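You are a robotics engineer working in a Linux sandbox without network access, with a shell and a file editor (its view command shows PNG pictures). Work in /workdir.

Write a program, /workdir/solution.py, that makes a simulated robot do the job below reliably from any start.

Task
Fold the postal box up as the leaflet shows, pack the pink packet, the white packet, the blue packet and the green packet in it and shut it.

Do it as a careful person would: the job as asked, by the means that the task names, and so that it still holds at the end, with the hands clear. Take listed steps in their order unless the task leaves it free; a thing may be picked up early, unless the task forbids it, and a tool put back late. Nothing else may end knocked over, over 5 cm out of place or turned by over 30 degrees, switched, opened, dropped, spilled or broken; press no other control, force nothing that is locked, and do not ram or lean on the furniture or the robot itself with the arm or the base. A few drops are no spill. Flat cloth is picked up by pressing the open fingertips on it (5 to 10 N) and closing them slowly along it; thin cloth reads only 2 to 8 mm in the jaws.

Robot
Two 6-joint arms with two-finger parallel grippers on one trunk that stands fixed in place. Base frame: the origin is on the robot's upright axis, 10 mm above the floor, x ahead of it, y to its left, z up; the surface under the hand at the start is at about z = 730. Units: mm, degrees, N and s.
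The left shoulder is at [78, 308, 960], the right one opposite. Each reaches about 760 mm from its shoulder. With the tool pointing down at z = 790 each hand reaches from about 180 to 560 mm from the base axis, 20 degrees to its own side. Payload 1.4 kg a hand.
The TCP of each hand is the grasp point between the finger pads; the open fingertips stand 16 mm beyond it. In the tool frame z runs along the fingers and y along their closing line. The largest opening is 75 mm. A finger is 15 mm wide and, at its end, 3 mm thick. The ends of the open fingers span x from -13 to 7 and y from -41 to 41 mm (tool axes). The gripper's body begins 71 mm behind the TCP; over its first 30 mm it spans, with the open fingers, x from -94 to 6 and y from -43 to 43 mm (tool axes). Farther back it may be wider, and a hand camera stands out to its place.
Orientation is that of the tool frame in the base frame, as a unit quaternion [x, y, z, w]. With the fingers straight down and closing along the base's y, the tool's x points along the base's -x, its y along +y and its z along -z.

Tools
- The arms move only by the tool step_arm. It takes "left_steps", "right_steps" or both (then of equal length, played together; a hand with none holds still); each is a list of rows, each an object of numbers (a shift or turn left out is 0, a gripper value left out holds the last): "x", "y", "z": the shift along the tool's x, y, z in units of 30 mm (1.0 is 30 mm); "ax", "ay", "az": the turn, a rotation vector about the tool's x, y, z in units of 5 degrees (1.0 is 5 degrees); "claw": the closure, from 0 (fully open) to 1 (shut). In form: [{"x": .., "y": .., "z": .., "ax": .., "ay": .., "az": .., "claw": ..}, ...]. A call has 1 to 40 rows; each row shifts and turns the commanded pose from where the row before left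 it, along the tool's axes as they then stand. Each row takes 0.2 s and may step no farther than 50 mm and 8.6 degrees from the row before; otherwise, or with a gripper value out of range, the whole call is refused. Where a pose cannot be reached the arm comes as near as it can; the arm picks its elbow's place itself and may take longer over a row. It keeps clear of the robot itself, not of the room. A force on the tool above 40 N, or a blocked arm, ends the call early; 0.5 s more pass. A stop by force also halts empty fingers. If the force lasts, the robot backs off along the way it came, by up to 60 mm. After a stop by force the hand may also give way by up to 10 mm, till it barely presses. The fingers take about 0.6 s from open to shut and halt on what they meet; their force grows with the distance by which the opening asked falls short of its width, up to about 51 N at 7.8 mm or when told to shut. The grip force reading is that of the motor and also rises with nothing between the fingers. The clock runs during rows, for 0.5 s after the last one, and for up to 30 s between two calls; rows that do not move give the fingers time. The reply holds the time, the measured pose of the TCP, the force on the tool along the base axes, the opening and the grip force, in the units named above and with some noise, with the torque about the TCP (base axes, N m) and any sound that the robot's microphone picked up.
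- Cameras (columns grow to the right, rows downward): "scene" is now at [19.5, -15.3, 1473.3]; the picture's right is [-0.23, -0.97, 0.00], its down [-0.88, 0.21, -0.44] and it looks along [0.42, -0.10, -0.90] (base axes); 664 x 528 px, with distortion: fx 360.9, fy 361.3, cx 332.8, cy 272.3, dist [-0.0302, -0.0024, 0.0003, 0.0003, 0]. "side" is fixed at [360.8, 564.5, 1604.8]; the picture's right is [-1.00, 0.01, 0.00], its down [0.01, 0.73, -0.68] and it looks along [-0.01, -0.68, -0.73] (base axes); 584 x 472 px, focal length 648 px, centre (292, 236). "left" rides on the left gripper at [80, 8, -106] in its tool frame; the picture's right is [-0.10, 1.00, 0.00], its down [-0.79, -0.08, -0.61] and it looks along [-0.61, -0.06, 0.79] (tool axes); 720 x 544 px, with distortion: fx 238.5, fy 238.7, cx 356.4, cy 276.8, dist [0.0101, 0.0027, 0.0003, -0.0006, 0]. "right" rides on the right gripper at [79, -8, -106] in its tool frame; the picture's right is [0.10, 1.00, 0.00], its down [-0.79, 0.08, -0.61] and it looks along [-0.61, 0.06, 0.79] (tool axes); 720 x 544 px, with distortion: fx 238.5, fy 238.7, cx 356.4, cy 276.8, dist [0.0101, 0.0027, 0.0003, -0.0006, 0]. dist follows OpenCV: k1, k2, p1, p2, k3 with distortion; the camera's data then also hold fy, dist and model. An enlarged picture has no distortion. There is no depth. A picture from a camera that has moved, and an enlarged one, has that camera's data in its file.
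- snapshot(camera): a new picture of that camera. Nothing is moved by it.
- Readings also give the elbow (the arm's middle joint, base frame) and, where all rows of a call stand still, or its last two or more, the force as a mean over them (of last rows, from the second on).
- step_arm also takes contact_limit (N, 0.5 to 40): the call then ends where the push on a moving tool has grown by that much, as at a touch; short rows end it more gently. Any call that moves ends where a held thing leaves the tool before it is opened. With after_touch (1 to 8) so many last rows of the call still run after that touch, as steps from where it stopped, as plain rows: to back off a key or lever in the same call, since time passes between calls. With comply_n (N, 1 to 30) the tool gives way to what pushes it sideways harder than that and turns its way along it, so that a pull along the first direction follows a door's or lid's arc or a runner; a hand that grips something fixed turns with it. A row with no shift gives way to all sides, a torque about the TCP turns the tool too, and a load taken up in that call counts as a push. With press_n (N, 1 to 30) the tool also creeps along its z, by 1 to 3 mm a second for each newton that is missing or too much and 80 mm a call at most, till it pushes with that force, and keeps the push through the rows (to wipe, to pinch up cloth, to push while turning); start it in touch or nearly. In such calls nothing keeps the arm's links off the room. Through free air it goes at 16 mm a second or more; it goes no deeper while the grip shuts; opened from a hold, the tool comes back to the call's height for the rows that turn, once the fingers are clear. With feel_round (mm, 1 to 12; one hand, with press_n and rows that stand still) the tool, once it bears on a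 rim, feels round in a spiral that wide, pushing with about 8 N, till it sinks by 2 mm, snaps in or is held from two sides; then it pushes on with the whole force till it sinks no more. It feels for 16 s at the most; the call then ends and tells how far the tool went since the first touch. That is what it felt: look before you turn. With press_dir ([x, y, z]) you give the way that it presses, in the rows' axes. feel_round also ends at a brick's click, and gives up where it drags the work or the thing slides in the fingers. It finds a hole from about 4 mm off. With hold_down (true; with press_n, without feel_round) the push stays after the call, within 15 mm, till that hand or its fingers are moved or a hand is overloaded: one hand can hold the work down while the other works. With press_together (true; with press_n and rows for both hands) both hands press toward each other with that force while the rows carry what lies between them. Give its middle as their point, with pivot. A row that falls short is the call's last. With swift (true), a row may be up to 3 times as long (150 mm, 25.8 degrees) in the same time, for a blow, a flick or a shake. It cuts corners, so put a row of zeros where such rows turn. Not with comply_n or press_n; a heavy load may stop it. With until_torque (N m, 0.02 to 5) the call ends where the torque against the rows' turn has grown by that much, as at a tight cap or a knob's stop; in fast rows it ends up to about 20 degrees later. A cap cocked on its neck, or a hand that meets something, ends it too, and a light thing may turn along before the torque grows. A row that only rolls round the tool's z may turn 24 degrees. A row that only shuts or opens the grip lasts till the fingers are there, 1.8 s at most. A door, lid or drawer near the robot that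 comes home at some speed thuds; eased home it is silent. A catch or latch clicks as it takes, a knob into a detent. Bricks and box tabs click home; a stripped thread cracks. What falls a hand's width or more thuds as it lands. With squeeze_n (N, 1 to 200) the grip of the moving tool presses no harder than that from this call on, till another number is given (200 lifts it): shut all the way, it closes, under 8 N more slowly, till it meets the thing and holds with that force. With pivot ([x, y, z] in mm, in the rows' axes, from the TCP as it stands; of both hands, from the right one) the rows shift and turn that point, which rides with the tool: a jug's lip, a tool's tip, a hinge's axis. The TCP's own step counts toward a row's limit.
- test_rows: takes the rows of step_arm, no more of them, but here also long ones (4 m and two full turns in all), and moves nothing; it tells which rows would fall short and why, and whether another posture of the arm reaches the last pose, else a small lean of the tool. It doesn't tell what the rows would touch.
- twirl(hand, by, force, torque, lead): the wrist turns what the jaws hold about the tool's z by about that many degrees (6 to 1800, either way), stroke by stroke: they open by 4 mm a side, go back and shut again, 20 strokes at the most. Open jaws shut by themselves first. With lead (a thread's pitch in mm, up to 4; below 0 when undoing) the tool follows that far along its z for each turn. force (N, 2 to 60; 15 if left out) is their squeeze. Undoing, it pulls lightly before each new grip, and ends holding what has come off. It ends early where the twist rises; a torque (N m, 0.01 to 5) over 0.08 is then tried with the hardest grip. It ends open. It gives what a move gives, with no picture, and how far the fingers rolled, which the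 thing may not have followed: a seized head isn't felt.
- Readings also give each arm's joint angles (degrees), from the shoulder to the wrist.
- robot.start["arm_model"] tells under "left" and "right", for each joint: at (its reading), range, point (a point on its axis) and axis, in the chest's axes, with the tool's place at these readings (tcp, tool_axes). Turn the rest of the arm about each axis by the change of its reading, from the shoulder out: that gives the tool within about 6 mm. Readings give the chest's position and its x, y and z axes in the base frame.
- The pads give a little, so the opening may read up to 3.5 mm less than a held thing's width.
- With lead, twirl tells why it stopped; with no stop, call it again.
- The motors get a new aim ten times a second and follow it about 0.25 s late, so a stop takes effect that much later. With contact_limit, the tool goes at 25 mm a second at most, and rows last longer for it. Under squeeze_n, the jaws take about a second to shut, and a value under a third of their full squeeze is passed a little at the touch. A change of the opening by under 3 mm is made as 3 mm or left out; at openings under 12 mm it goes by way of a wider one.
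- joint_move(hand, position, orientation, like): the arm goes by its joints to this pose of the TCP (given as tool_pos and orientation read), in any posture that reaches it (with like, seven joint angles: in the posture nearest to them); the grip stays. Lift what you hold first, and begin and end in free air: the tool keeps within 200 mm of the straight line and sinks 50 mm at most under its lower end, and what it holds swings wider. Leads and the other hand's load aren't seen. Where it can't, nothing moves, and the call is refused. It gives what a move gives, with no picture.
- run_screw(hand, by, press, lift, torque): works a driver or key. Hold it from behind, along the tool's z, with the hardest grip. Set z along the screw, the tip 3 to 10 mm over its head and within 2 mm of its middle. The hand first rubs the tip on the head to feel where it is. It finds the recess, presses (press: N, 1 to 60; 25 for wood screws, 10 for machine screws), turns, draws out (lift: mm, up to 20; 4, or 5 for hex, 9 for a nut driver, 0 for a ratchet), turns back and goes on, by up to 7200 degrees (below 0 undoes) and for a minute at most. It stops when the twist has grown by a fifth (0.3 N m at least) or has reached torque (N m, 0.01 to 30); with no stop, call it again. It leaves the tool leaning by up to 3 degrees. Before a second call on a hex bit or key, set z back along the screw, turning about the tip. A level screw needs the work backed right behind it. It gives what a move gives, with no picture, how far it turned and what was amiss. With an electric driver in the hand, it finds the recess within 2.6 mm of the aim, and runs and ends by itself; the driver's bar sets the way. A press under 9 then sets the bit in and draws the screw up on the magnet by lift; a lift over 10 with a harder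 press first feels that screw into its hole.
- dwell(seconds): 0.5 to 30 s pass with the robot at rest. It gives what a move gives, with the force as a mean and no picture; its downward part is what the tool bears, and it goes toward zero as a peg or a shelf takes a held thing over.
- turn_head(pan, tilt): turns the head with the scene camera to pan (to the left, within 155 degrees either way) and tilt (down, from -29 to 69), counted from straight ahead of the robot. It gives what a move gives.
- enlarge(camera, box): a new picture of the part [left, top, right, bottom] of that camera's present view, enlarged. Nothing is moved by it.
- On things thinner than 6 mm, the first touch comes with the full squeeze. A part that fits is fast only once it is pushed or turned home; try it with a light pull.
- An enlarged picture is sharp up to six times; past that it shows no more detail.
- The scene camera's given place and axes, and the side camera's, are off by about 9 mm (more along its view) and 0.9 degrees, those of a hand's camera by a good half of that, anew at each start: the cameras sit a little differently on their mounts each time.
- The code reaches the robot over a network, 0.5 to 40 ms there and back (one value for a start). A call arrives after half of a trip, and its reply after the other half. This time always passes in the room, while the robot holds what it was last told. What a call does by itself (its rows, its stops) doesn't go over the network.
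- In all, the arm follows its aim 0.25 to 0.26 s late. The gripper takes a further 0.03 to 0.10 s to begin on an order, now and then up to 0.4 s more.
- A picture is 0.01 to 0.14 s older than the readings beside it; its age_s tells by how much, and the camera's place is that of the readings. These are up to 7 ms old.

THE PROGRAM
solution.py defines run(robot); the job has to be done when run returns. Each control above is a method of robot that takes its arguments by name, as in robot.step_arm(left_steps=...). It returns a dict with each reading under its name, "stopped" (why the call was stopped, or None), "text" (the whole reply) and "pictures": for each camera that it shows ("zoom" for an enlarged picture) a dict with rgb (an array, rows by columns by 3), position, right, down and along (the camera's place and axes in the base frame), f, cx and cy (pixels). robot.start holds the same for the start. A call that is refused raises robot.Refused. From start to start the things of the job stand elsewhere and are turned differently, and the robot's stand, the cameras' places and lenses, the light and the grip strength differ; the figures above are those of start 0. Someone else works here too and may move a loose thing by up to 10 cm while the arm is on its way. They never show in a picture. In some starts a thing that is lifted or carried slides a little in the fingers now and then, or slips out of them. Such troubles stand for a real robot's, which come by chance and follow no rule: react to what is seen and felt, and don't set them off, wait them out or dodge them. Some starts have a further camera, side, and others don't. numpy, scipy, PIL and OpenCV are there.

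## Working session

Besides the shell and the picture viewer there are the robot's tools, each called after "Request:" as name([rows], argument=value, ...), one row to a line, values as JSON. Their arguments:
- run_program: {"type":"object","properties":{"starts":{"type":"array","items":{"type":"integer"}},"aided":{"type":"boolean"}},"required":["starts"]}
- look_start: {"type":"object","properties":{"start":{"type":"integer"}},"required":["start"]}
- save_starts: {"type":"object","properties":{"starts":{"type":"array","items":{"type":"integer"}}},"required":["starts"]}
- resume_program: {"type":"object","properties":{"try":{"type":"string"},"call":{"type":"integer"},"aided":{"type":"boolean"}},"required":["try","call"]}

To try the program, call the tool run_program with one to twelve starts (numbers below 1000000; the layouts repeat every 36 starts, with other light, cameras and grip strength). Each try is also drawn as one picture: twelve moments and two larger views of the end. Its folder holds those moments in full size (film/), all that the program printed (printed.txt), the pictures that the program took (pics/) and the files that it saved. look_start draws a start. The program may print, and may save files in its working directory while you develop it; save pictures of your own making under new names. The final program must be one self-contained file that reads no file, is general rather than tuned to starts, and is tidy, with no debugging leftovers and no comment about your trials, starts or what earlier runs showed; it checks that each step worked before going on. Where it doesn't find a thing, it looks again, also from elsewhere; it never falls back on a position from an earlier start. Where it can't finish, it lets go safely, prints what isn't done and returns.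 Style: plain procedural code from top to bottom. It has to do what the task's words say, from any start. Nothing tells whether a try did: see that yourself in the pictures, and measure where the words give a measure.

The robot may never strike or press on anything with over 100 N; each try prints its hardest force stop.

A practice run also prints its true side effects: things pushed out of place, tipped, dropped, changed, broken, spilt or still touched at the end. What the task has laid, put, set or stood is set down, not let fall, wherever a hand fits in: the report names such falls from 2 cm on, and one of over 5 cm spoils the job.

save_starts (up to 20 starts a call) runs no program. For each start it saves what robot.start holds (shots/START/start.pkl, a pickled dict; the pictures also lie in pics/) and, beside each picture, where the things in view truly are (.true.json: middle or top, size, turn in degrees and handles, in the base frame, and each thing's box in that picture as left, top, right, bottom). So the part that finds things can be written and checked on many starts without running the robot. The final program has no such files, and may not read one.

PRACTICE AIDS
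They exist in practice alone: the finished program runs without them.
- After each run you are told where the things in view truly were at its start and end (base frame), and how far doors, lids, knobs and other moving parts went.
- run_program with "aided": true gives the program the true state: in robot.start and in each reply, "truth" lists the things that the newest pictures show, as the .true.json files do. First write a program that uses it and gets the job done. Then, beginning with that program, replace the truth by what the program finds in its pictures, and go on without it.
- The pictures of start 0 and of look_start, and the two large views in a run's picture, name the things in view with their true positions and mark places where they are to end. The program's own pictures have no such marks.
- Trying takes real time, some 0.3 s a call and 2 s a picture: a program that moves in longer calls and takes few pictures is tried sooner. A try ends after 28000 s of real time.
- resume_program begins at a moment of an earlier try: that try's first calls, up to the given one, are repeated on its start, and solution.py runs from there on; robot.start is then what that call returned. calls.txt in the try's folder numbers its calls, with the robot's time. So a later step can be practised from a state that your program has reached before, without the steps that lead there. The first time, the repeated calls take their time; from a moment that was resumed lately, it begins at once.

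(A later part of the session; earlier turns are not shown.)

View /workdir/runs/145_start428/film.png

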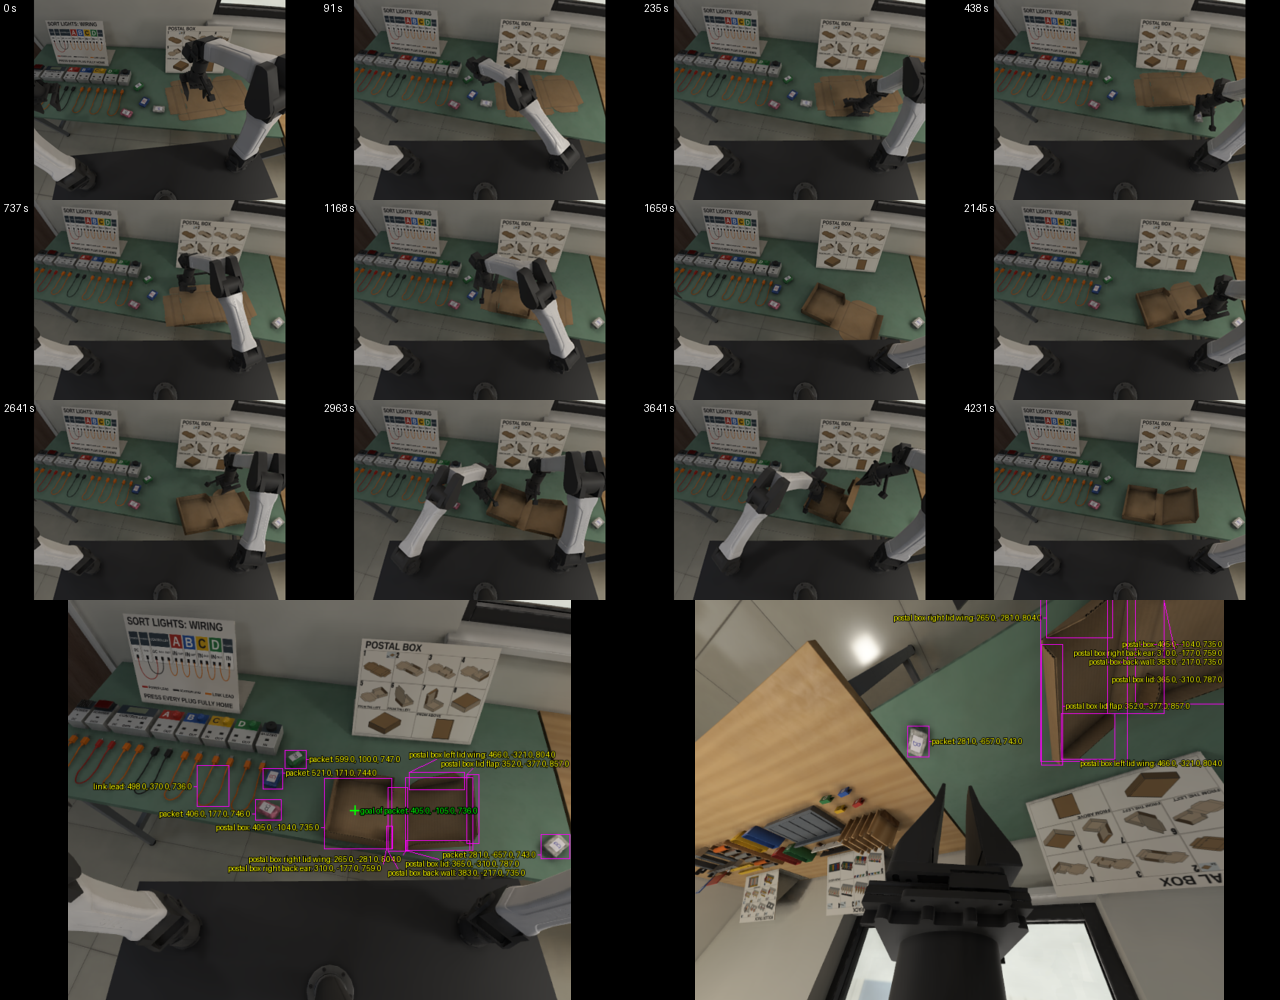

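```bash
cd /workdir && grep -n "^def " src/h_fold.py src/k_job.py src/j_arrange.py; sed -n "$(grep -n '^def fold_back' src/h_fold.py src/k_job.py | head -1 | cut -d: -f2),+5p" src/h_fold.py | head -0; cat src/k_job.py
```

```text
src/h_fold.py:3:def pointing(heading, lean=0.0):
src/h_fold.py:9:def floor_holds(places, press, folds=None, height=CARD):
src/h_fold.py:20:def stop_holds(end, folds):
src/h_fold.py:33:def take_hold(hold):
src/h_fold.py:41:def leave_hold(hold):
src/h_fold.py:47:def wall_grips(name, angle, places=(0, -45, 45), leans=(-35, -20, -5, 10), out=22):
src/h_fold.py:54:def tow_moves(names, way):
src/h_fold.py:63:def tow(move):
src/h_fold.py:76:def panel_length(name):
src/h_fold.py:81:def span_moves(name, inside, rows, press):
src/h_fold.py:99:def lift_moves(name, dip=-2.0, roll=44):
src/h_fold.py:110:def nip_moves(name, end, most_roll=36):
src/h_fold.py:123:def land(move):
src/h_fold.py:141:def span_to(move, stages, rows=3, **options):
src/h_fold.py:157:def leave_span(move):
src/h_fold.py:165:def lift(move):
src/h_fold.py:183:def nip(move):
src/h_fold.py:196:def list_finger_edges():
src/h_fold.py:210:def crease_moment(name, degrees):
src/h_fold.py:217:def push_moves(name, folds, pushes, spots, shares=(0,), touch=(), strict=0.0):
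src/h_fold.py:253:def ear_moves(name, end):
src/h_fold.py:264:def bear_through(move, first, last, jaws=None, sinking=None):
src/h_fold.py:300:def push(move):
src/h_fold.py:314:def on_inner_wall(front, top, inner, out):
src/h_fold.py:318:def raise_moves():
src/h_fold.py:326:def crease_moves(depth):
src/h_fold.py:339:def front_moves(rows):
src/h_fold.py:350:def roll_moves():
src/h_fold.py:373:def rail_holds(places, pitches):
src/h_fold.py:381:def with_rail(moves, holds, rails):
src/h_fold.py:388:def seat_tabs(move, hold):
src/h_fold.py:405:def roll_front(move):
src/h_fold.py:431:def hoist_moves(end):
src/h_fold.py:449:def twist_moves(name, end):
src/h_fold.py:463:def lead_panel(move):
src/h_fold.py:483:def back_moves():
src/h_fold.py:490:def swing_moves():
src/h_fold.py:500:def tuck_moves():
src/h_fold.py:523:def of_hand(hand, moves):
src/h_fold.py:527:def plan_shutting(swings, tucks):
src/h_fold.py:540:def shut(swing):
src/k_job.py:3:def springs_back_to(bent):
src/k_job.py:8:def survey(robot):
src/k_job.py:30:def with_less_roll(make, roll):
src/k_job.py:35:def twin_angle(name):
src/k_job.py:41:def fold_up(name, least, wanted):
src/k_job.py:65:def fold_ear(name, more=0):
src/k_job.py:85:def square_sides():
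src/k_job.py:93:def fold_sides():
src/k_job.py:100:def fold_front():
src/k_job.py:141:def fold_lid_parts():
src/k_job.py:148:def fold_back():
src/k_job.py:169:def pack(name):
src/k_job.py:187:def pack_all():
src/k_job.py:197:def shut_lid():
src/k_job.py:218:def let_go():
src/k_job.py:230:def persevere(step):
src/k_job.py:242:def list_steps():
src/k_job.py:252:def run(robot):
src/j_arrange.py:7:def outline_at(boxes):
src/j_arrange.py:12:def standing_room(boxes):
src/j_arrange.py:20:def way_to(goal):
src/j_arrange.py:27:def swept_to(goal):
src/j_arrange.py:35:def packets_in_way(balls):
src/j_arrange.py:40:def free_spots(name, balls):
src/j_arrange.py:57:def aside_move(name, balls):
src/j_arrange.py:74:def fetch_move(name):
src/j_arrange.py:79:def shift_box(pose):
src/j_arrange.py:85:def rate_place(plan, goal, needed, takers):
src/j_arrange.py:107:def standing_walls():
src/j_arrange.py:111:def out_of_sight(boxes):
src/j_arrange.py:117:def best_place(plan, needed):
src/j_arrange.py:144:def clear_room(balls, needed):
src/j_arrange.py:157:def move_box(goal):
src/j_arrange.py:170:def try_arrange(plan, fair=25, needed=None):
src/j_arrange.py:186:def arrange(plan, fair=25):
# ---------------------------------------------------------------- the job, step by step

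def springs_back_to(bent):
    """About where a crease comes to rest after it was bent that far."""
    return max(0.6 * (bent - 13), 0)


def survey(robot):
    """The arms are measured against the blank, so all is done again if that was moved meanwhile."""
    wake(robot)
    for attempt in range(4):
        S["cal"] = dict.fromkeys(SIDE, CAL_MEAN)
        find_blank()
        if robot.start.get("truth") is not None: S.pop("T", 0); S["T"] = S["box"] @ inv(gather([])[1])
        leaflet = find_leaflet()
        spot_packets("scene", PACKETS)
        map_table(leaflet, scene_picture())
        measured = all(calibrate(hand, attempt) for hand in SIDE)
        view, _ = fit_view(box_picture(), inv(S["scene"]) @ S["box"], (24, 16, 10, 6, 4, 3))
        moved = flat_numbers(inv(S["box"]) @ S["scene"] @ view)
        log("moved", moved * 10)
        if measured and norm(moved * (1, 1, 3)) < 3:
            look_at_packets()
            spots = MAP[(S["table"] > 50) & (S["clear"] > 49) & (MAP[..., 0] > 230)]
            S["spots"] = spots[sight_gaps(S["scene"], spots, BODY) > 12]
            return
    raise GiveUp("the hands' cameras cannot be matched with the flat box")


def with_less_roll(make, roll):
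    """As long as the box cannot be towed, moves in which the hand rolls less have to do where the full ones are out of reach."""
    return [{**move, "cost": move["cost"] + 2 * less} for less in ((0,) if standing_walls() else (0, 9, 17)) for move in make(roll - less)]


def twin_angle(name):
    """The other angle at which a panel shows the scene camera much the same outline."""
    _, out, up = carry(inv(S["box"] @ crease_frame(name)), S["scene"][:3, 3])
    return S["folds"][name] - 2 * np.degrees(np.arctan2(out, up))


def fold_up(name, least, wanted):
    """Lift a panel off the table and over-bend it until it stays at about the wanted angle."""
    misses = 0
    for _ in range(24):
        if (now := S["folds"][name]) >= least:
            return
        if now < 29 + 5 * (misses % 3):
            moves = with_less_roll(partial(lift_moves, name, (-1.6, -1.2, -2.6)[misses % 3]), 44)
            lift(move := {**arrange(lambda: choose(moves)), "seat": misses % 2 and now < 10})
            S["folds"][name] = 0.75 * now + 18
        else:
            moves = with_less_roll(partial(nip_moves, name, min(wanted / 0.6 + 18 + 6 * misses, 150 if "side" in name else 175)), 36)
            nip(move := {**arrange(lambda: choose(moves)), "linger": 6 * ("side" in name and now > 45)})
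            S["folds"][name] = max(springs_back_to(move["folds"][name].max() - 9), now)
        look(name)
        misses = 0 if S["folds"][name] > now + 8 else misses + 1
        least -= 1.5 * (now > 0.8 * least and misses > 0)
        if misses > 1:
            S["shunned"].append((move["hand"], move["path"][2]))
        if misses % 3 == 2 and min(S["folds"][name], twin_angle(name)) > 4:
            S["folds"][name] = twin_angle(name)
    raise GiveUp(f"the {name} does not stay up")


def fold_ear(name, more=0):
    """Push or twist an ear in, whichever suits the arms better. A back ear has to go farther, or its corner wedges the rising wall."""
    least, end = (82 + more, 157) if "back" in name else (71 + more, 147)
    holds = floor_holds(grid((-170, -50, 50, 120), (-40, 40)), 10)
    for tries in range(8):
        if (now := S["folds"][name]) > least - 1.5 * tries:
            return
        end = min(end + 4 * (now > 64), 163)
        pushes = ear_moves(name, end)
        twists = [{**move, "cost": move["cost"] + less / 3} for less in (0, 30, 60) if not less or springs_back_to(end - less) > now + 30
                  for move in twist_moves(name, end - less)]
        move = arrange(lambda: best_found(choose(moves, holds) for moves in (pushes, twists)), 20)
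        if lead_panel(move) if "squeeze" in move else push(move):
            S["folds"][name] = springs_back_to(move["folds"][name].max())
        look(name)
        if S["folds"][name] < min(now + 10, 64):
            S["shunned"].append((move["hand"], move["path"][3]))
    raise GiveUp(f"the {name} does not stay in")


def square_sides():
    """A side that leans out holds its ears too high. A grip from above stands it up again."""
    for name in ("left side", "right side"):
        if S["folds"][name] < 76:
            tow(arrange(lambda: choose(tow_moves([name], [EYE])), 10))
            look(name)


def fold_sides():
    """The side that is easier to reach comes first; the box can then be towed by it."""
    ratings = {name: (choose(with_less_roll(partial(lift_moves, name, -1.6), 44)) or {"score": -99})["score"] for name in ("right side", "left side")}
    for name in sorted(ratings, key=ratings.get, reverse=True):
        fold_up(name, 81, 85)


def fold_front():
    """Each round does what the three creases call for next, until both tabs were heard to click and the wall stands.
    Where rolling the wall over is not enough, the other hand presses on its top as well."""
    holds, rails = floor_holds(grid((-55, -25), (-40, 0, 40)), 18), rail_holds((-55, 55, -85, 85), (0, -18, -33))
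    depths, rolled = cycle((0.5, -0.5, 2)), False
    for _ in range(S.get("tries", 12)):
        front, top, inner = (S["folds"][name] for name in ("front", "top", "inner"))
        creased = top + inner >= 55
        if front < 60:
            square_sides()
            for name in ("left front ear", "right front ear"):
                fold_ear(name, -9)
        if front < 30 and not creased:
            fold_up("inner", 12 - 2 * front - top, 18)
            moves = raise_moves()
            push(arrange(lambda: choose(moves, holds), 10))
            S["folds"].update(RAISED)
        elif not creased:
            moves = crease_moves(next(depths))
            if lead_panel(arrange(lambda: choose(moves, holds), 12)):
                S["folds"].update(CREASED)
        else:
            moves = roll_moves() if front < 78 else front_moves([(68, z, 0, 40, 0, 0, 90, 90, 90) for z in (85, 14)])
            roll_front(rolled and try_arrange(lambda: with_rail(moves, holds, rails), 10) or arrange(lambda: choose(moves, holds), 15))
            S["folds"].update(SPRUNG)
            rolled = True
        look("front", "inner", others=[LOCKED if creased else CREASED])
        if S["folds"]["top"] + S["folds"]["inner"] < 55 or front < 30 and not creased:
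            S["folds"].update({name: min(S["folds"][name], RAISED[name]) for name in ("top", "inner")})
        if S["folds"]["front"] > 82 and S["clicks"] < 2:
            take_hold(hold := choose(rail_holds((0, -30, 30), [0])))
            log("rail", hold and here(hold["hand"]), S["robot"].folds.get("top"))
            leave_hold(hold)
            look("front", "inner", others=[SPRUNG])
        if S["folds"]["front"] > 82 and S["clicks"] >= 2:
            break
    if S["folds"]["front"] < 82:
        raise GiveUp("the front wall's tabs do not lock")
    S["locked"] = LOCKED


def fold_lid_parts():
    """The wings and the flap are creased while the lid still lies flat, where it can be pressed on."""
    fold_up("flap", 55, 63)
    for name in ("right wing", "left wing"):
        fold_up(name, 86, 95)


def fold_back():
    """The lid is hoisted until a fingertip has room under it, and then pushed up."""
    holds = floor_holds(grid((0, 20, 45), (-30, 0, 30)), 14, {"back": 90, "lid": 18})
    for tries in range(7):
        back, lid = S["folds"]["back"], S["folds"]["lid"]
        for name in ("left back ear", "right back ear"):
            fold_ear(name, -12 if back > 14 else 3 if lid > back + 15 else -5)
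        if back > 20 - tries:
            return
        if carry(crease_frame("lid"), (0, 155, 0))[2] < 38 - 2 * tries:
            moves = hoist_moves(42)
            lead_panel(arrange(lambda: choose(moves, holds), 15))
            S["folds"].update(back=9, lid=7)
        else:
            moves = back_moves()
            push(arrange(lambda: choose(moves, holds), 0))
            S["folds"]["back"] = 27
        look("back", "lid", others=[{"back": 5, "lid": 30}])
    raise GiveUp("the back wall does not come up")


def pack(name):
    """A packet that cannot be carried into the box from where it lies is laid elsewhere first, or drawn nearer if no hand can take it."""
    for _ in range(12):
        look("back")
        look_at_packets()
        if is_packed(name):
            return
        if move := try_arrange(lambda: choose(carry_moves(name, free_slots(name), (0,))), 5, name):
            carry_packet(move)
        elif move := try_arrange(lambda: choose(take_moves(name)), -45, name) and fetch_move(name):
            log("fetch", name, flat_numbers(S["packets"][name]), move["hand"], flat_numbers(S["box"] @ move["goal"]), round(move["score"]))
            carry_packet(move)
        elif move := try_arrange(lambda: choose(draw_moves(name)), 5, name):
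            draw_packet(move)
        else:
            return


def pack_all():
    """A packet that cannot be got at waits until the others are out of its way."""
    for _ in range(3):
        for name in PACKETS:
            if not is_packed(name):
                pack(name)
    if left := [name for name in PACKETS if not is_packed(name)]:
        raise GiveUp(f"no hand gets the {' or the '.join(left)} packet into the box")


def shut_lid():
    """Once the flap is behind the front wall, the lid is pressed home until it lies level."""
    for _ in range(S.get("tries", 7)):
        if S["folds"]["back"] + S["folds"]["lid"] < 164:
            swings = swing_moves(), stop_holds(1, {"back": 90, "lid": 62})
            tucks = tuck_moves(), stop_holds(-1, {"back": 90, "lid": 62})
            shut(swing := arrange(lambda: plan_shutting(swings, tucks), 5))
            S["shunned"].append((swing["tuck"]["hand"], swing["tuck"]["path"][5]))
            look("back", "lid", "flap", others=[AJAR])
        else:
            presses = floor_holds(grid([50], (-20, 0, 20)), 6, height=44)
            take_hold(press := arrange(lambda: choose(presses), 0))
            level = tip_pose(press["hand"])[2, 3] < 55
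            log("press", here(press["hand"]))
            leave_hold(press)
            look("lid", "left wing", "right wing", others=[AJAR])
            if level and S["folds"]["back"] + S["folds"]["lid"] > 175.5 and min(S["folds"]["left wing"], S["folds"]["right wing"]) > 35:
                return
    raise GiveUp("the lid does not stay shut")


def let_go():
    """Open the hands, and take them up and away."""
    for hand in SIDE:
        try:
            set_jaws(hand, min(S["width"][hand] + 20, 75))
            if tip_pose(hand)[2, 3] < 120:
                slide(hand, shift(0, 0, 60) @ tip_pose(hand), 8)
            park(hand)
        except (GiveUp, S["robot"].Refused) as trouble:
            print(f"The {hand} arm stays where it is: {trouble}")


def persevere(step):
    """A step that fails is begun anew after a fresh look at the box, shunning the postures in which it went wrong."""
    S["shunned"] = []
    for _ in range(2):
        with suppress(GiveUp, S["robot"].Refused):
            return step()
        log("AGAIN")
        let_go()
        look(*(name for name, angle in S["seen"].items() if abs(S["folds"][name] - angle) > 10))
    return step()


def list_steps():
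    return [("fold the sides up", fold_sides),
            *[(f"fold the {name} in", partial(fold_ear, name)) for name in ("left front ear", "right front ear", "left back ear", "right back ear")],
            ("roll the front wall over the ears", fold_front),
            ("fold the lid's flap and wings", fold_lid_parts),
            ("fold the back wall up", fold_back),
            ("pack the packets", pack_all),
            ("shut the lid", shut_lid)]


def run(robot):
    steps = list_steps()
    try:
        survey(robot)
        while steps:
            persevere(steps[0][1])
            del steps[0]
        print("The box is folded, packed and shut.")
    except (GiveUp, robot.Refused) as trouble:
        let_go()
        print(f"Stopped because {trouble}. Not done: " + ", ".join(words for words, _ in steps) + ".")
```

```bash
cd /workdir && cat dev/lastz.py; ls runs/145_start428/pics | wc -l; ls runs/145_start428/pics | grep png | sort -n | tail -120 | tr '\n' ' '; python3 dev/lastz.py 145 428 20
```

```text
# last zooms: lastz.py run start n [skip]
import cv2,glob,numpy as np,sys
d=f'/workdir/runs/{int(sys.argv[1]):03d}_start{sys.argv[2]}';n=int(sys.argv[3]);k=int(sys.argv[4]) if sys.argv[4:] else 0
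F=sorted(glob.glob(d+'/pics/*_zoom.png'),key=lambda p:int(p.split('/')[-1].split('_')[0]));F=F[len(F)-n-k:len(F)-k];ims=[]
for f in F:
    im=cv2.imread(f);im=cv2.resize(im,(560,445));cv2.putText(im,f.split('/')[-1][:4],(5,25),0,.8,(0,0,255),2);ims.append(im)
while len(ims)%3: ims.append(0*ims[0])
cv2.imwrite('/tmp/a.png',np.vstack([np.hstack(ims[i:i+3]) for i in range(0,len(ims),3)]))
298
094_right.png 097_right.png 100_zoom.png 101_scene.png 120_zoom.png 140_zoom.png 160_zoom.png 180_zoom.png 181_scene.png 201_zoom.png 202_scene.png 222_zoom.png 244_zoom.png 265_zoom.png 266_scene.png 269_right.png 281_scene.png 291_zoom.png 315_zoom.png 338_zoom.png 355_zoom.png 373_zoom.png 395_zoom.png 415_zoom.png 434_zoom.png 451_zoom.png 471_zoom.png 493_zoom.png 519_zoom.png 520_scene.png 529_zoom.png 554_zoom.png 578_zoom.png 602_zoom.png 611_zoom.png 620_zoom.png 639_zoom.png 665_zoom.png 666_scene.png 669_left.png 677_scene.png 686_zoom.png 714_zoom.png 725_zoom.png 780_zoom.png 797_zoom.png 814_zoom.png 833_zoom.png 851_zoom.png 871_zoom.png 872_scene.png 881_zoom.png 896_zoom.png 912_zoom.png 929_zoom.png 945_zoom.png 961_zoom.png 978_zoom.png 994_zoom.png 1011_zoom.png 1012_scene.png 1021_zoom.png 1037_zoom.png 1054_zoom.png 1073_zoom.png 1092_zoom.png 1110_zoom.png 1131_zoom.png 1153_zoom.png 1173_zoom.png 1189_zoom.png 1207_zoom.png 1223_zoom.png 1240_zoom.png 1256_zoom.png 1274_zoom.png 1290_zoom.png 1306_zoom.png 1323_zoom.png 1340_zoom.png 1356_zoom.png 1374_zoom.png 1393_zoom.png 1413_zoom.png 1433_zoom.png 1458_zoom.png 1459_scene.png 1460_zoom.png 1483_zoom.png 1484_scene.png 1485_zoom.png 1510_zoom.png 1533_zoom.png 1558_zoom.png 1582_zoom.png 1604_zoom.png 1627_zoom.png 1649_zoom.png 1671_zoom.png 1694_zoom.png 1697_zoom.png 1721_zoom.png 1743_zoom.png 1766_zoom.png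 1788_zoom.png 1810_zoom.png 1833_zoom.png 1855_zoom.png 1858_zoom.png 1882_zoom.png 1905_zoom.png 1929_zoom.png 1930_scene.png 1931_zoom.png 1954_zoom.png 1977_zoom.png 1999_zoom.png 2021_zoom.png 2044_zoom.png 2066_zoom.png 
```

```bash
cd /workdir && sed -n 1,75p src/h_fold.py; sed -n 196,313p src/h_fold.py; sed -n 431,490p src/h_fold.py
```

```text
# ---------------------------------------------------------------- folding

def pointing(heading, lean=0.0):
    """Fingers down, camera toward heading, leaning by lean within the fingers' own plane (positive:
    the camera rises). The lower corner of the fingertips lies at the origin."""
    return turn(2, heading) @ turn(1, -lean) @ turn(0, 180) @ shift(np.interp(lean, (-4, 4), (-6, 4)), 0, 0)


def floor_holds(places, press, folds=None, height=CARD):
    """Ways to hold the box down with the shut fingertips on flat card. The push itself closes the last gap, so as not to drag it."""
    holds = []
    for hand, (x, y), heading, lean, roll in product(SIDE, places, range(0, 360, 30), (-40, -20, 0, 20), (-35, -18, 0, 18, 35)):
        tip = shift(x, y, height + 6) @ turn(2, heading) @ turn(0, roll) @ pointing(0, lean)
        holds.append(make_move(hand, [shift(0, 0, 59) @ tip, shift(0, 0, 8) @ tip, tip, tip], 0,
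                               ("table", "floor", "back", "lid"), np.hypot(lean + 10, roll) * press / 60,
                               [(0, 0, 0)] * 3 + [(0, 0, -press - 2)], folds=folds))
    return holds


def stop_holds(end, folds):
    """Ways to set the shut fingertips against the front (end = 1) or back (-1) wall, from outside."""
    holds = []
    for hand, y, lie in product(SIDE, (0, -25, 25), LIES):
        if end * lie[0, 2] < -0.4:
            edges = carry(lie, FINGER_EDGES)
            off = -(end * edges[edges[:, 2] < 14, 0]).min()
            tip = shift(end * (93.1 + off), y, 36) @ lie
            holds.append(make_move(hand, [shift(45 * end, 0, 45) @ tip, shift(12 * end, 0, 0) @ tip, tip, tip], 0, LID,
                                   off + abs(y) / 4, [(0, 0, 0)] * 3 + [(-0.4 * end, 0, 0)], folds=folds, lead=0.0))
    return holds


def take_hold(hold):
    if hold:
        begin_move(hold)
        for i, step in ((1, 12), (2, 2.5), (3, 4)):
            if not go_through(hold, i, i, step):
                break


def leave_hold(hold):
    if hold:
        slide(hold["hand"], tip_pose(hold["hand"]))
        slide(hold["hand"], S["box"] @ hold["tips"][0], 10)


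def wall_grips(name, angle, places=(0, -45, 45), leans=(-35, -20, -5, 10), out=22):
    """Fingertip pose and cost of each way to hold a panel from above at that angle."""
    return [(crease_frame(name, {name: angle}) @ shift(along, out, 3.4 * (name == "front")) @ turn(0, -90)
             @ pointing(heading, lean), abs(lean + 5) / 4 + abs(along) / 15)
            for along, heading, lean in product(places, (0, 180), leans)]


def tow_moves(names, way):
    """Take a standing wall, which brings it upright, and lead the box through the poses of way (counted from where it is)."""
    boxes = np.array([EYE, EYE, *way, way[-1]])
    lifts = shift(np.outer([55, *[0] * (len(boxes) - 2), 55], (0, 0, 1)))
    return [make_move(hand, lifts @ boxes @ grip, np.interp(S["folds"][name], (58, 85), (75, 36)), FRONT + tuple(names), cost,
                      boxes=boxes, name=name)
            for hand in SIDE for name in names for grip, cost in wall_grips(name, 91)]


def tow(move):
    hand, last = move["hand"], len(move["tips"]) - 1
    park(OTHER[hand])
    begin_move(move)
    if go_through(move, 1, 1, 8):
        set_jaws(hand, 0, squeeze_n=25)
        go_through(move, 2, last - 1, 5, jaws=0)
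    set_jaws(hand, 36, squeeze_n=200)
    slide(hand, shift(0, 0, 55) @ tip_pose(hand))
    shift_box(S["box"] @ move["boxes"][-1])
    S["folds"][move["name"]] = min(S["folds"][move["name"]] + 12, max(S["folds"][move["name"]], 80))


def list_finger_edges():
    """Points along the four long edges of the shut fingers."""
    depth = np.r_[0:30:1.5, 30:71:4]
    half = np.interp(depth, (0, 28, 70), (2, 6, 24))
    back = np.interp(depth, (0, 48, 60, 68), (-5, -48, -65, -92))
    return np.vstack([np.c_[x + 0 * depth, y, -depth] for x in (7, back) for y in (half, -half)])


FINGER_EDGES = list_finger_edges()
LIES = np.array([turn(2, toward) @ turn(1, tilt) @ turn(2, spin - toward) @ turn(0, 180)
                 for tilt, every in ((0, 360), (18, 60), (35, 30), (50, 30), (65, 30))
                 for toward in range(0, 360, every) for spin in range(0, 360, 30)])


def crease_moment(name, degrees):
    """Rough moment (N mm) with which a crease resists being bent on to that angle."""
    length = np.ptp(carry(inv(CREASES[name]), np.c_[PANELS[name][3], np.zeros(len(PANELS[name][3]))])[:, 0])
    rest = S["folds"][name]
    return 1.14 * length * np.clip((degrees - rest) / (19 + 0.52 * rest), 0, 1)


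def push_moves(name, folds, pushes, spots, shares=(0,), touch=(), strict=0.0):
    """Push on a panel's outer face with the shut fingertips while the folds go through the given angles.
    A spot is counted along and out from the crease; the hand turns by a share of what the panel turns.
    Strict is the cost of each mm along the crease by which the fingers meet the panel off the first spot."""
    frames = crease_frame(name, folds)
    count = len(frames)
    corners = carry(inv(CREASES[name]), np.c_[PANELS[name][3], np.zeros(len(PANELS[name][3]))])
    low, high = corners.min(0), corners.max(0)
    forces = np.vstack([np.zeros((2, 3)), np.reshape(pushes, (-1, 1)) * frames[:, :3, 2], np.zeros((2, 3))])
    padded = {key: np.r_[angles[0], angles[0], angles, angles[-1], angles[-1]] for key, angles in folds.items()}
    moves = []
    for share, spot in product(shares, spots):
        spins = [motion(np.r_[0, 0, 0, share * unmotion(frame @ inv(frames[count // 2]))[3:]]) for frame in frames]
        lies = np.array(spins) @ LIES[:, None]
        lies = lies[lies[:, :, 2, 2].max(1) < 0]
        x, y, z = np.moveaxis(np.swapaxes(frames[:, :3, :3], 1, 2) @ lies[..., :3, :3] @ FINGER_EDGES.T, -2, 0)
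        along, out = (np.reshape(value, (-1, 1)) for value in spot)
        z *= (x + along > low[0]) & (x + along < high[0]) & (y + out > low[1]) & (y + out < high[1])
        off = np.maximum(z.max(-1), 0)
        astray = np.where(z > off[..., None] - 1, np.abs(x + along - np.reshape(spots[0][0], (-1, 1))), 99).min(-1)
        tips = shift((frames @ shift(0, 0, -CARD / 2))[:, :3, 3] + along * frames[:, :3, 0] + out * frames[:, :3, 1]
                     - off[..., None] * frames[:, :3, 2]) @ lies
        backward = unit(-frames[0, :3, 2] * (1, 1, frames[0, 2, 2] < 0) - 0.5 * tips[:, 0, :3, 2] * (1, 1, 0))
        before = shift((12 + 14 * max(frames[0, 2, 2], 0)) * backward) @ tips[:, 0]
        after = shift(-15 * frames[-1, :3, 2]) @ tips[:, -1] @ shift(0, 0, -10)
        tips = np.concatenate([np.stack([shift(0, 0, 25) @ before @ shift(0, 0, -25), before], 1), tips,
                               np.stack([after, shift(0, 0, 30) @ after @ shift(0, 0, -25)], 1)], 1)
        sunk = np.maximum(1.5 - (tips[..., 2, :3] @ FINGER_EDGES.T).min(-1) - tips[..., 2, 3], 0)
        tips[..., 2, 3] += sunk
        across = norm(np.cross(tips[..., :3, 2], forces), axis=-1).max(1)
        costs = 1.5 * off.max(1) + 2 * across + 3 * sunk.max(1) + np.abs(spot[0] - spots[0][0]).max() / 15 + (strict * astray).max(1)
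        moves += [make_move(hand, tip, 0, ("table", name, *touch), cost, forces, folds=padded)
                  for tip, cost, worst in zip(tips, costs, off.max(1)) if worst < 18 for hand in SIDE]
    return moves


def ear_moves(name, end):
    """The ear's side gives way to the push, inward at first and a little outward later. The push had better
    begin low down, or the leaning side may wedge the ear's corner on the card beneath."""
    side, angles = PANELS[name][0], np.linspace(S["folds"][name], end, 10)
    leans = np.interp(angles, (45, 100, 150), (10, 0, -3)) * np.clip((angles - angles[0]) / 20, 0, 1)
    outs, up = np.interp(angles, (45, 130), (45, 37)), np.sign(crease_frame(name)[2, 0])
    spots = [(up * np.interp(angles, (45, 100), heights), outs) for heights in ((-10, -2), (-2, -2), (6, 6))]
    return push_moves(name, {name: angles, side: S["folds"][side] + leans}, crease_moment(name, angles) / outs, spots, (0, 0.5),
                      strict=0.6 * (np.abs(angles - 23) < 15))


def bear_through(move, first, last, jaws=None, sinking=None):
    """Play poses one at a time, adding to the aims what the joints were held back by.
    With sinking, the hand keeps whatever height its push has brought it to, and stops once it is that low.
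    It is then not aimed far below the table, which it would strike when the card gives way."""
    hand, hold = move["hand"], move.get("hold")
    braced, misses = np.zeros(3), [0]
    jaws = np.broadcast_to(move["widths"] if jaws is None else jaws, len(move["tips"]))
    aims = None if S["unsure"] else S["aim"]
    for i in list(range(first, last + 1)) + [last]:
        brace = -0.6 * move["forces"][i] * (1, 1, 0)
        if hold:
            place = S["want"][hold["hand"]]
            yielded = "lead" in hold and norm((tip_pose(hold["hand"]) - tip_pose(hold["hand"], place))[:3, 3]) > 2.5
            if yielded:
                hold["lead"] = np.clip(hold["lead"] + 0.8 * (place - S["q"][hold["hand"]]), -MOST_LEAD, MOST_LEAD)
            if yielded or aims is not S["aim"] or norm(brace - braced) > 0.6 + 0.05 * norm(hold["forces"][-1]):
                braced, aims = brace, S["aim"]
                follow(hold["hand"], [place], S["box"][:3, :3] @ (hold["forces"][-1] + brace), lead=hold.get("lead", 0.0))
        goal = S["box"] @ move["tips"][i]
        if sinking:
            goal[2, 3] = tip_pose(hand)[2, 3]
            if goal[2, 3] < sinking:
                return True
        if not follow(hand, [tip_joints(hand, goal)], S["box"][:3, :3] @ move["forces"][i], lead=move.get("lead", 0.0),
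                      lowest=-3 if sinking else -np.inf, jaws=jaws[i]):
            return bool(sinking and tip_pose(hand)[2, 3] < sinking)
        if sinking:
            goal[2, 3] = tip_pose(hand)[2, 3]
        move["lead"] = np.clip(move.get("lead", 0.0) + 0.8 * (tip_joints(hand, goal) - S["q"][hand]), -MOST_LEAD, MOST_LEAD)
        trace(move, i)
        misses.append(norm((tip_pose(hand) - goal)[:3, 3]))
        if min(misses[-2:]) > move.get("slack", 13) and not sinking:
            return False
    return not sinking


def push(move):
    log("push", move["hand"], move["score"])
    take_hold(move["hold"])
    begin_move(move)
    last = len(move["tips"]) - 3
    done = go_through(move, 1, 1, 10) and bear_through(move, 2, last)
    go_through(move, last + 1, last + 2, 6)
    leave_hold(move["hold"])
    return done


FRONT = ("table", "front", "top", "inner", "left front ear", "right front ear")


def hoist_moves(end):
    """Grip the standing flap and swing the lid with the back wall off the table, keeping both taut."""
    back, lid, flap = (S["folds"][name] for name in ("back", "lid", "flap"))
    backs = np.r_[back, np.linspace(back, end, 6), [0.35 * end] * 2]
    lids = np.maximum(lid, (0, 0, 5, 8, 10, 10, 10, 0, 0))
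    moves = []
    for share in (0.6, 0.4, 0.25):
        flaps = np.r_[(flap - (1 - share) * (backs - back + lids - lid))[:-2], [flap + 4] * 2]
        folds = {"back": backs, "lid": lids, "flap": flaps}
        carried = crease_frame("flap", folds) @ inv(crease_frame("flap"))
        pulls = turn(1, backs + lids)[:, :3, :3] @ (-3.5, 0, 1.8) * np.c_[[0, 0, 0.6, 1, 1, 1, 1, 0, 0]]
        for hand, (grip, cost) in product(SIDE, wall_grips("flap", flap, (0, -30, 30), (-20, -5, 10, 25), 20)):
            tips = carried @ grip
            tips[[0, -1]] = tips[[0, -1]] @ shift(0, 0, -45)
            moves.append(make_move(hand, tips, 36, ("flap",), cost + 40 * (0.6 - share), pulls, folds=folds, squeeze=20))
    return moves


def twist_moves(name, end):
    """Grip an ear from above and turn it in about its crease."""
    side, start = PANELS[name][0], S["folds"][name]
    folds = {name: np.r_[start, np.linspace(start, end, 6), [max(start, springs_back_to(end))] * 2],
             side: np.maximum(S["folds"][side], (0, 0, 83, 85, 85, 85, 85, 85, 85))}
    up = np.sign(crease_frame(name)[2, 0])
    frames = crease_frame(name, folds) @ turn(1, 90 * up) @ turn(2, 90)
    backs = shift(np.outer([-45, *[0] * 7, -45], (0, 0, 1)))
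    return [make_move(hand, frames @ shift(out, 0, 3) @ pointing(heading, lean) @ backs, 30, (name, side), abs(lean) / 4 + 3 * (heading == 0),
                      folds=folds, squeeze=25)
            for hand, (heading, lean, out) in product(SIDE, ((180, 0, 42), (180, -15, 37), (180, -30, 40), (180, 15, 46),
                                                             (0, 0, 45), (0, -15, 49), (0, -30, 47)))]


def lead_panel(move):
    """Grip a panel, lead it through the move's poses, and ease it back before letting go."""
    hand = move["hand"]
    log("lead", hand, move["score"])
    park(*SIDE)
    take_hold(move["hold"])
    begin_move(move)
    if led := go_through(move, 1, 1, 6) and bear_through(move, 1, 1):
        set_jaws(hand, 0, squeeze_n=move["squeeze"])
        led = bear_through(move, 2, 6, jaws=0) and norm((tip_pose(hand) - S["box"] @ move["tips"][6])[:3, 3]) < 22
        go_through(move, 7, 7, 8, jaws=0)
    set_jaws(hand, move["widths"][-1])
    go_through(move, 8, 8, 8)
    leave_hold(move["hold"])
    return led


LID = ("table", "lid", "flap", "back", "front", "top", "inner")


def back_moves():
    """Push the lid from behind until the back wall stands upright."""
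    back, lid = S["folds"]["back"], S["folds"]["lid"]
    folds = {"back": np.r_[np.linspace(back, 90, 8), 90], "lid": np.r_[lid, [8] * 7, 15]}
    return push_moves("lid", folds, np.r_[0, [1.5] * 8], [(0, 155), (-40, 155), (40, 155)], (0, 0.3), ("flap",))


def swing_moves():
```

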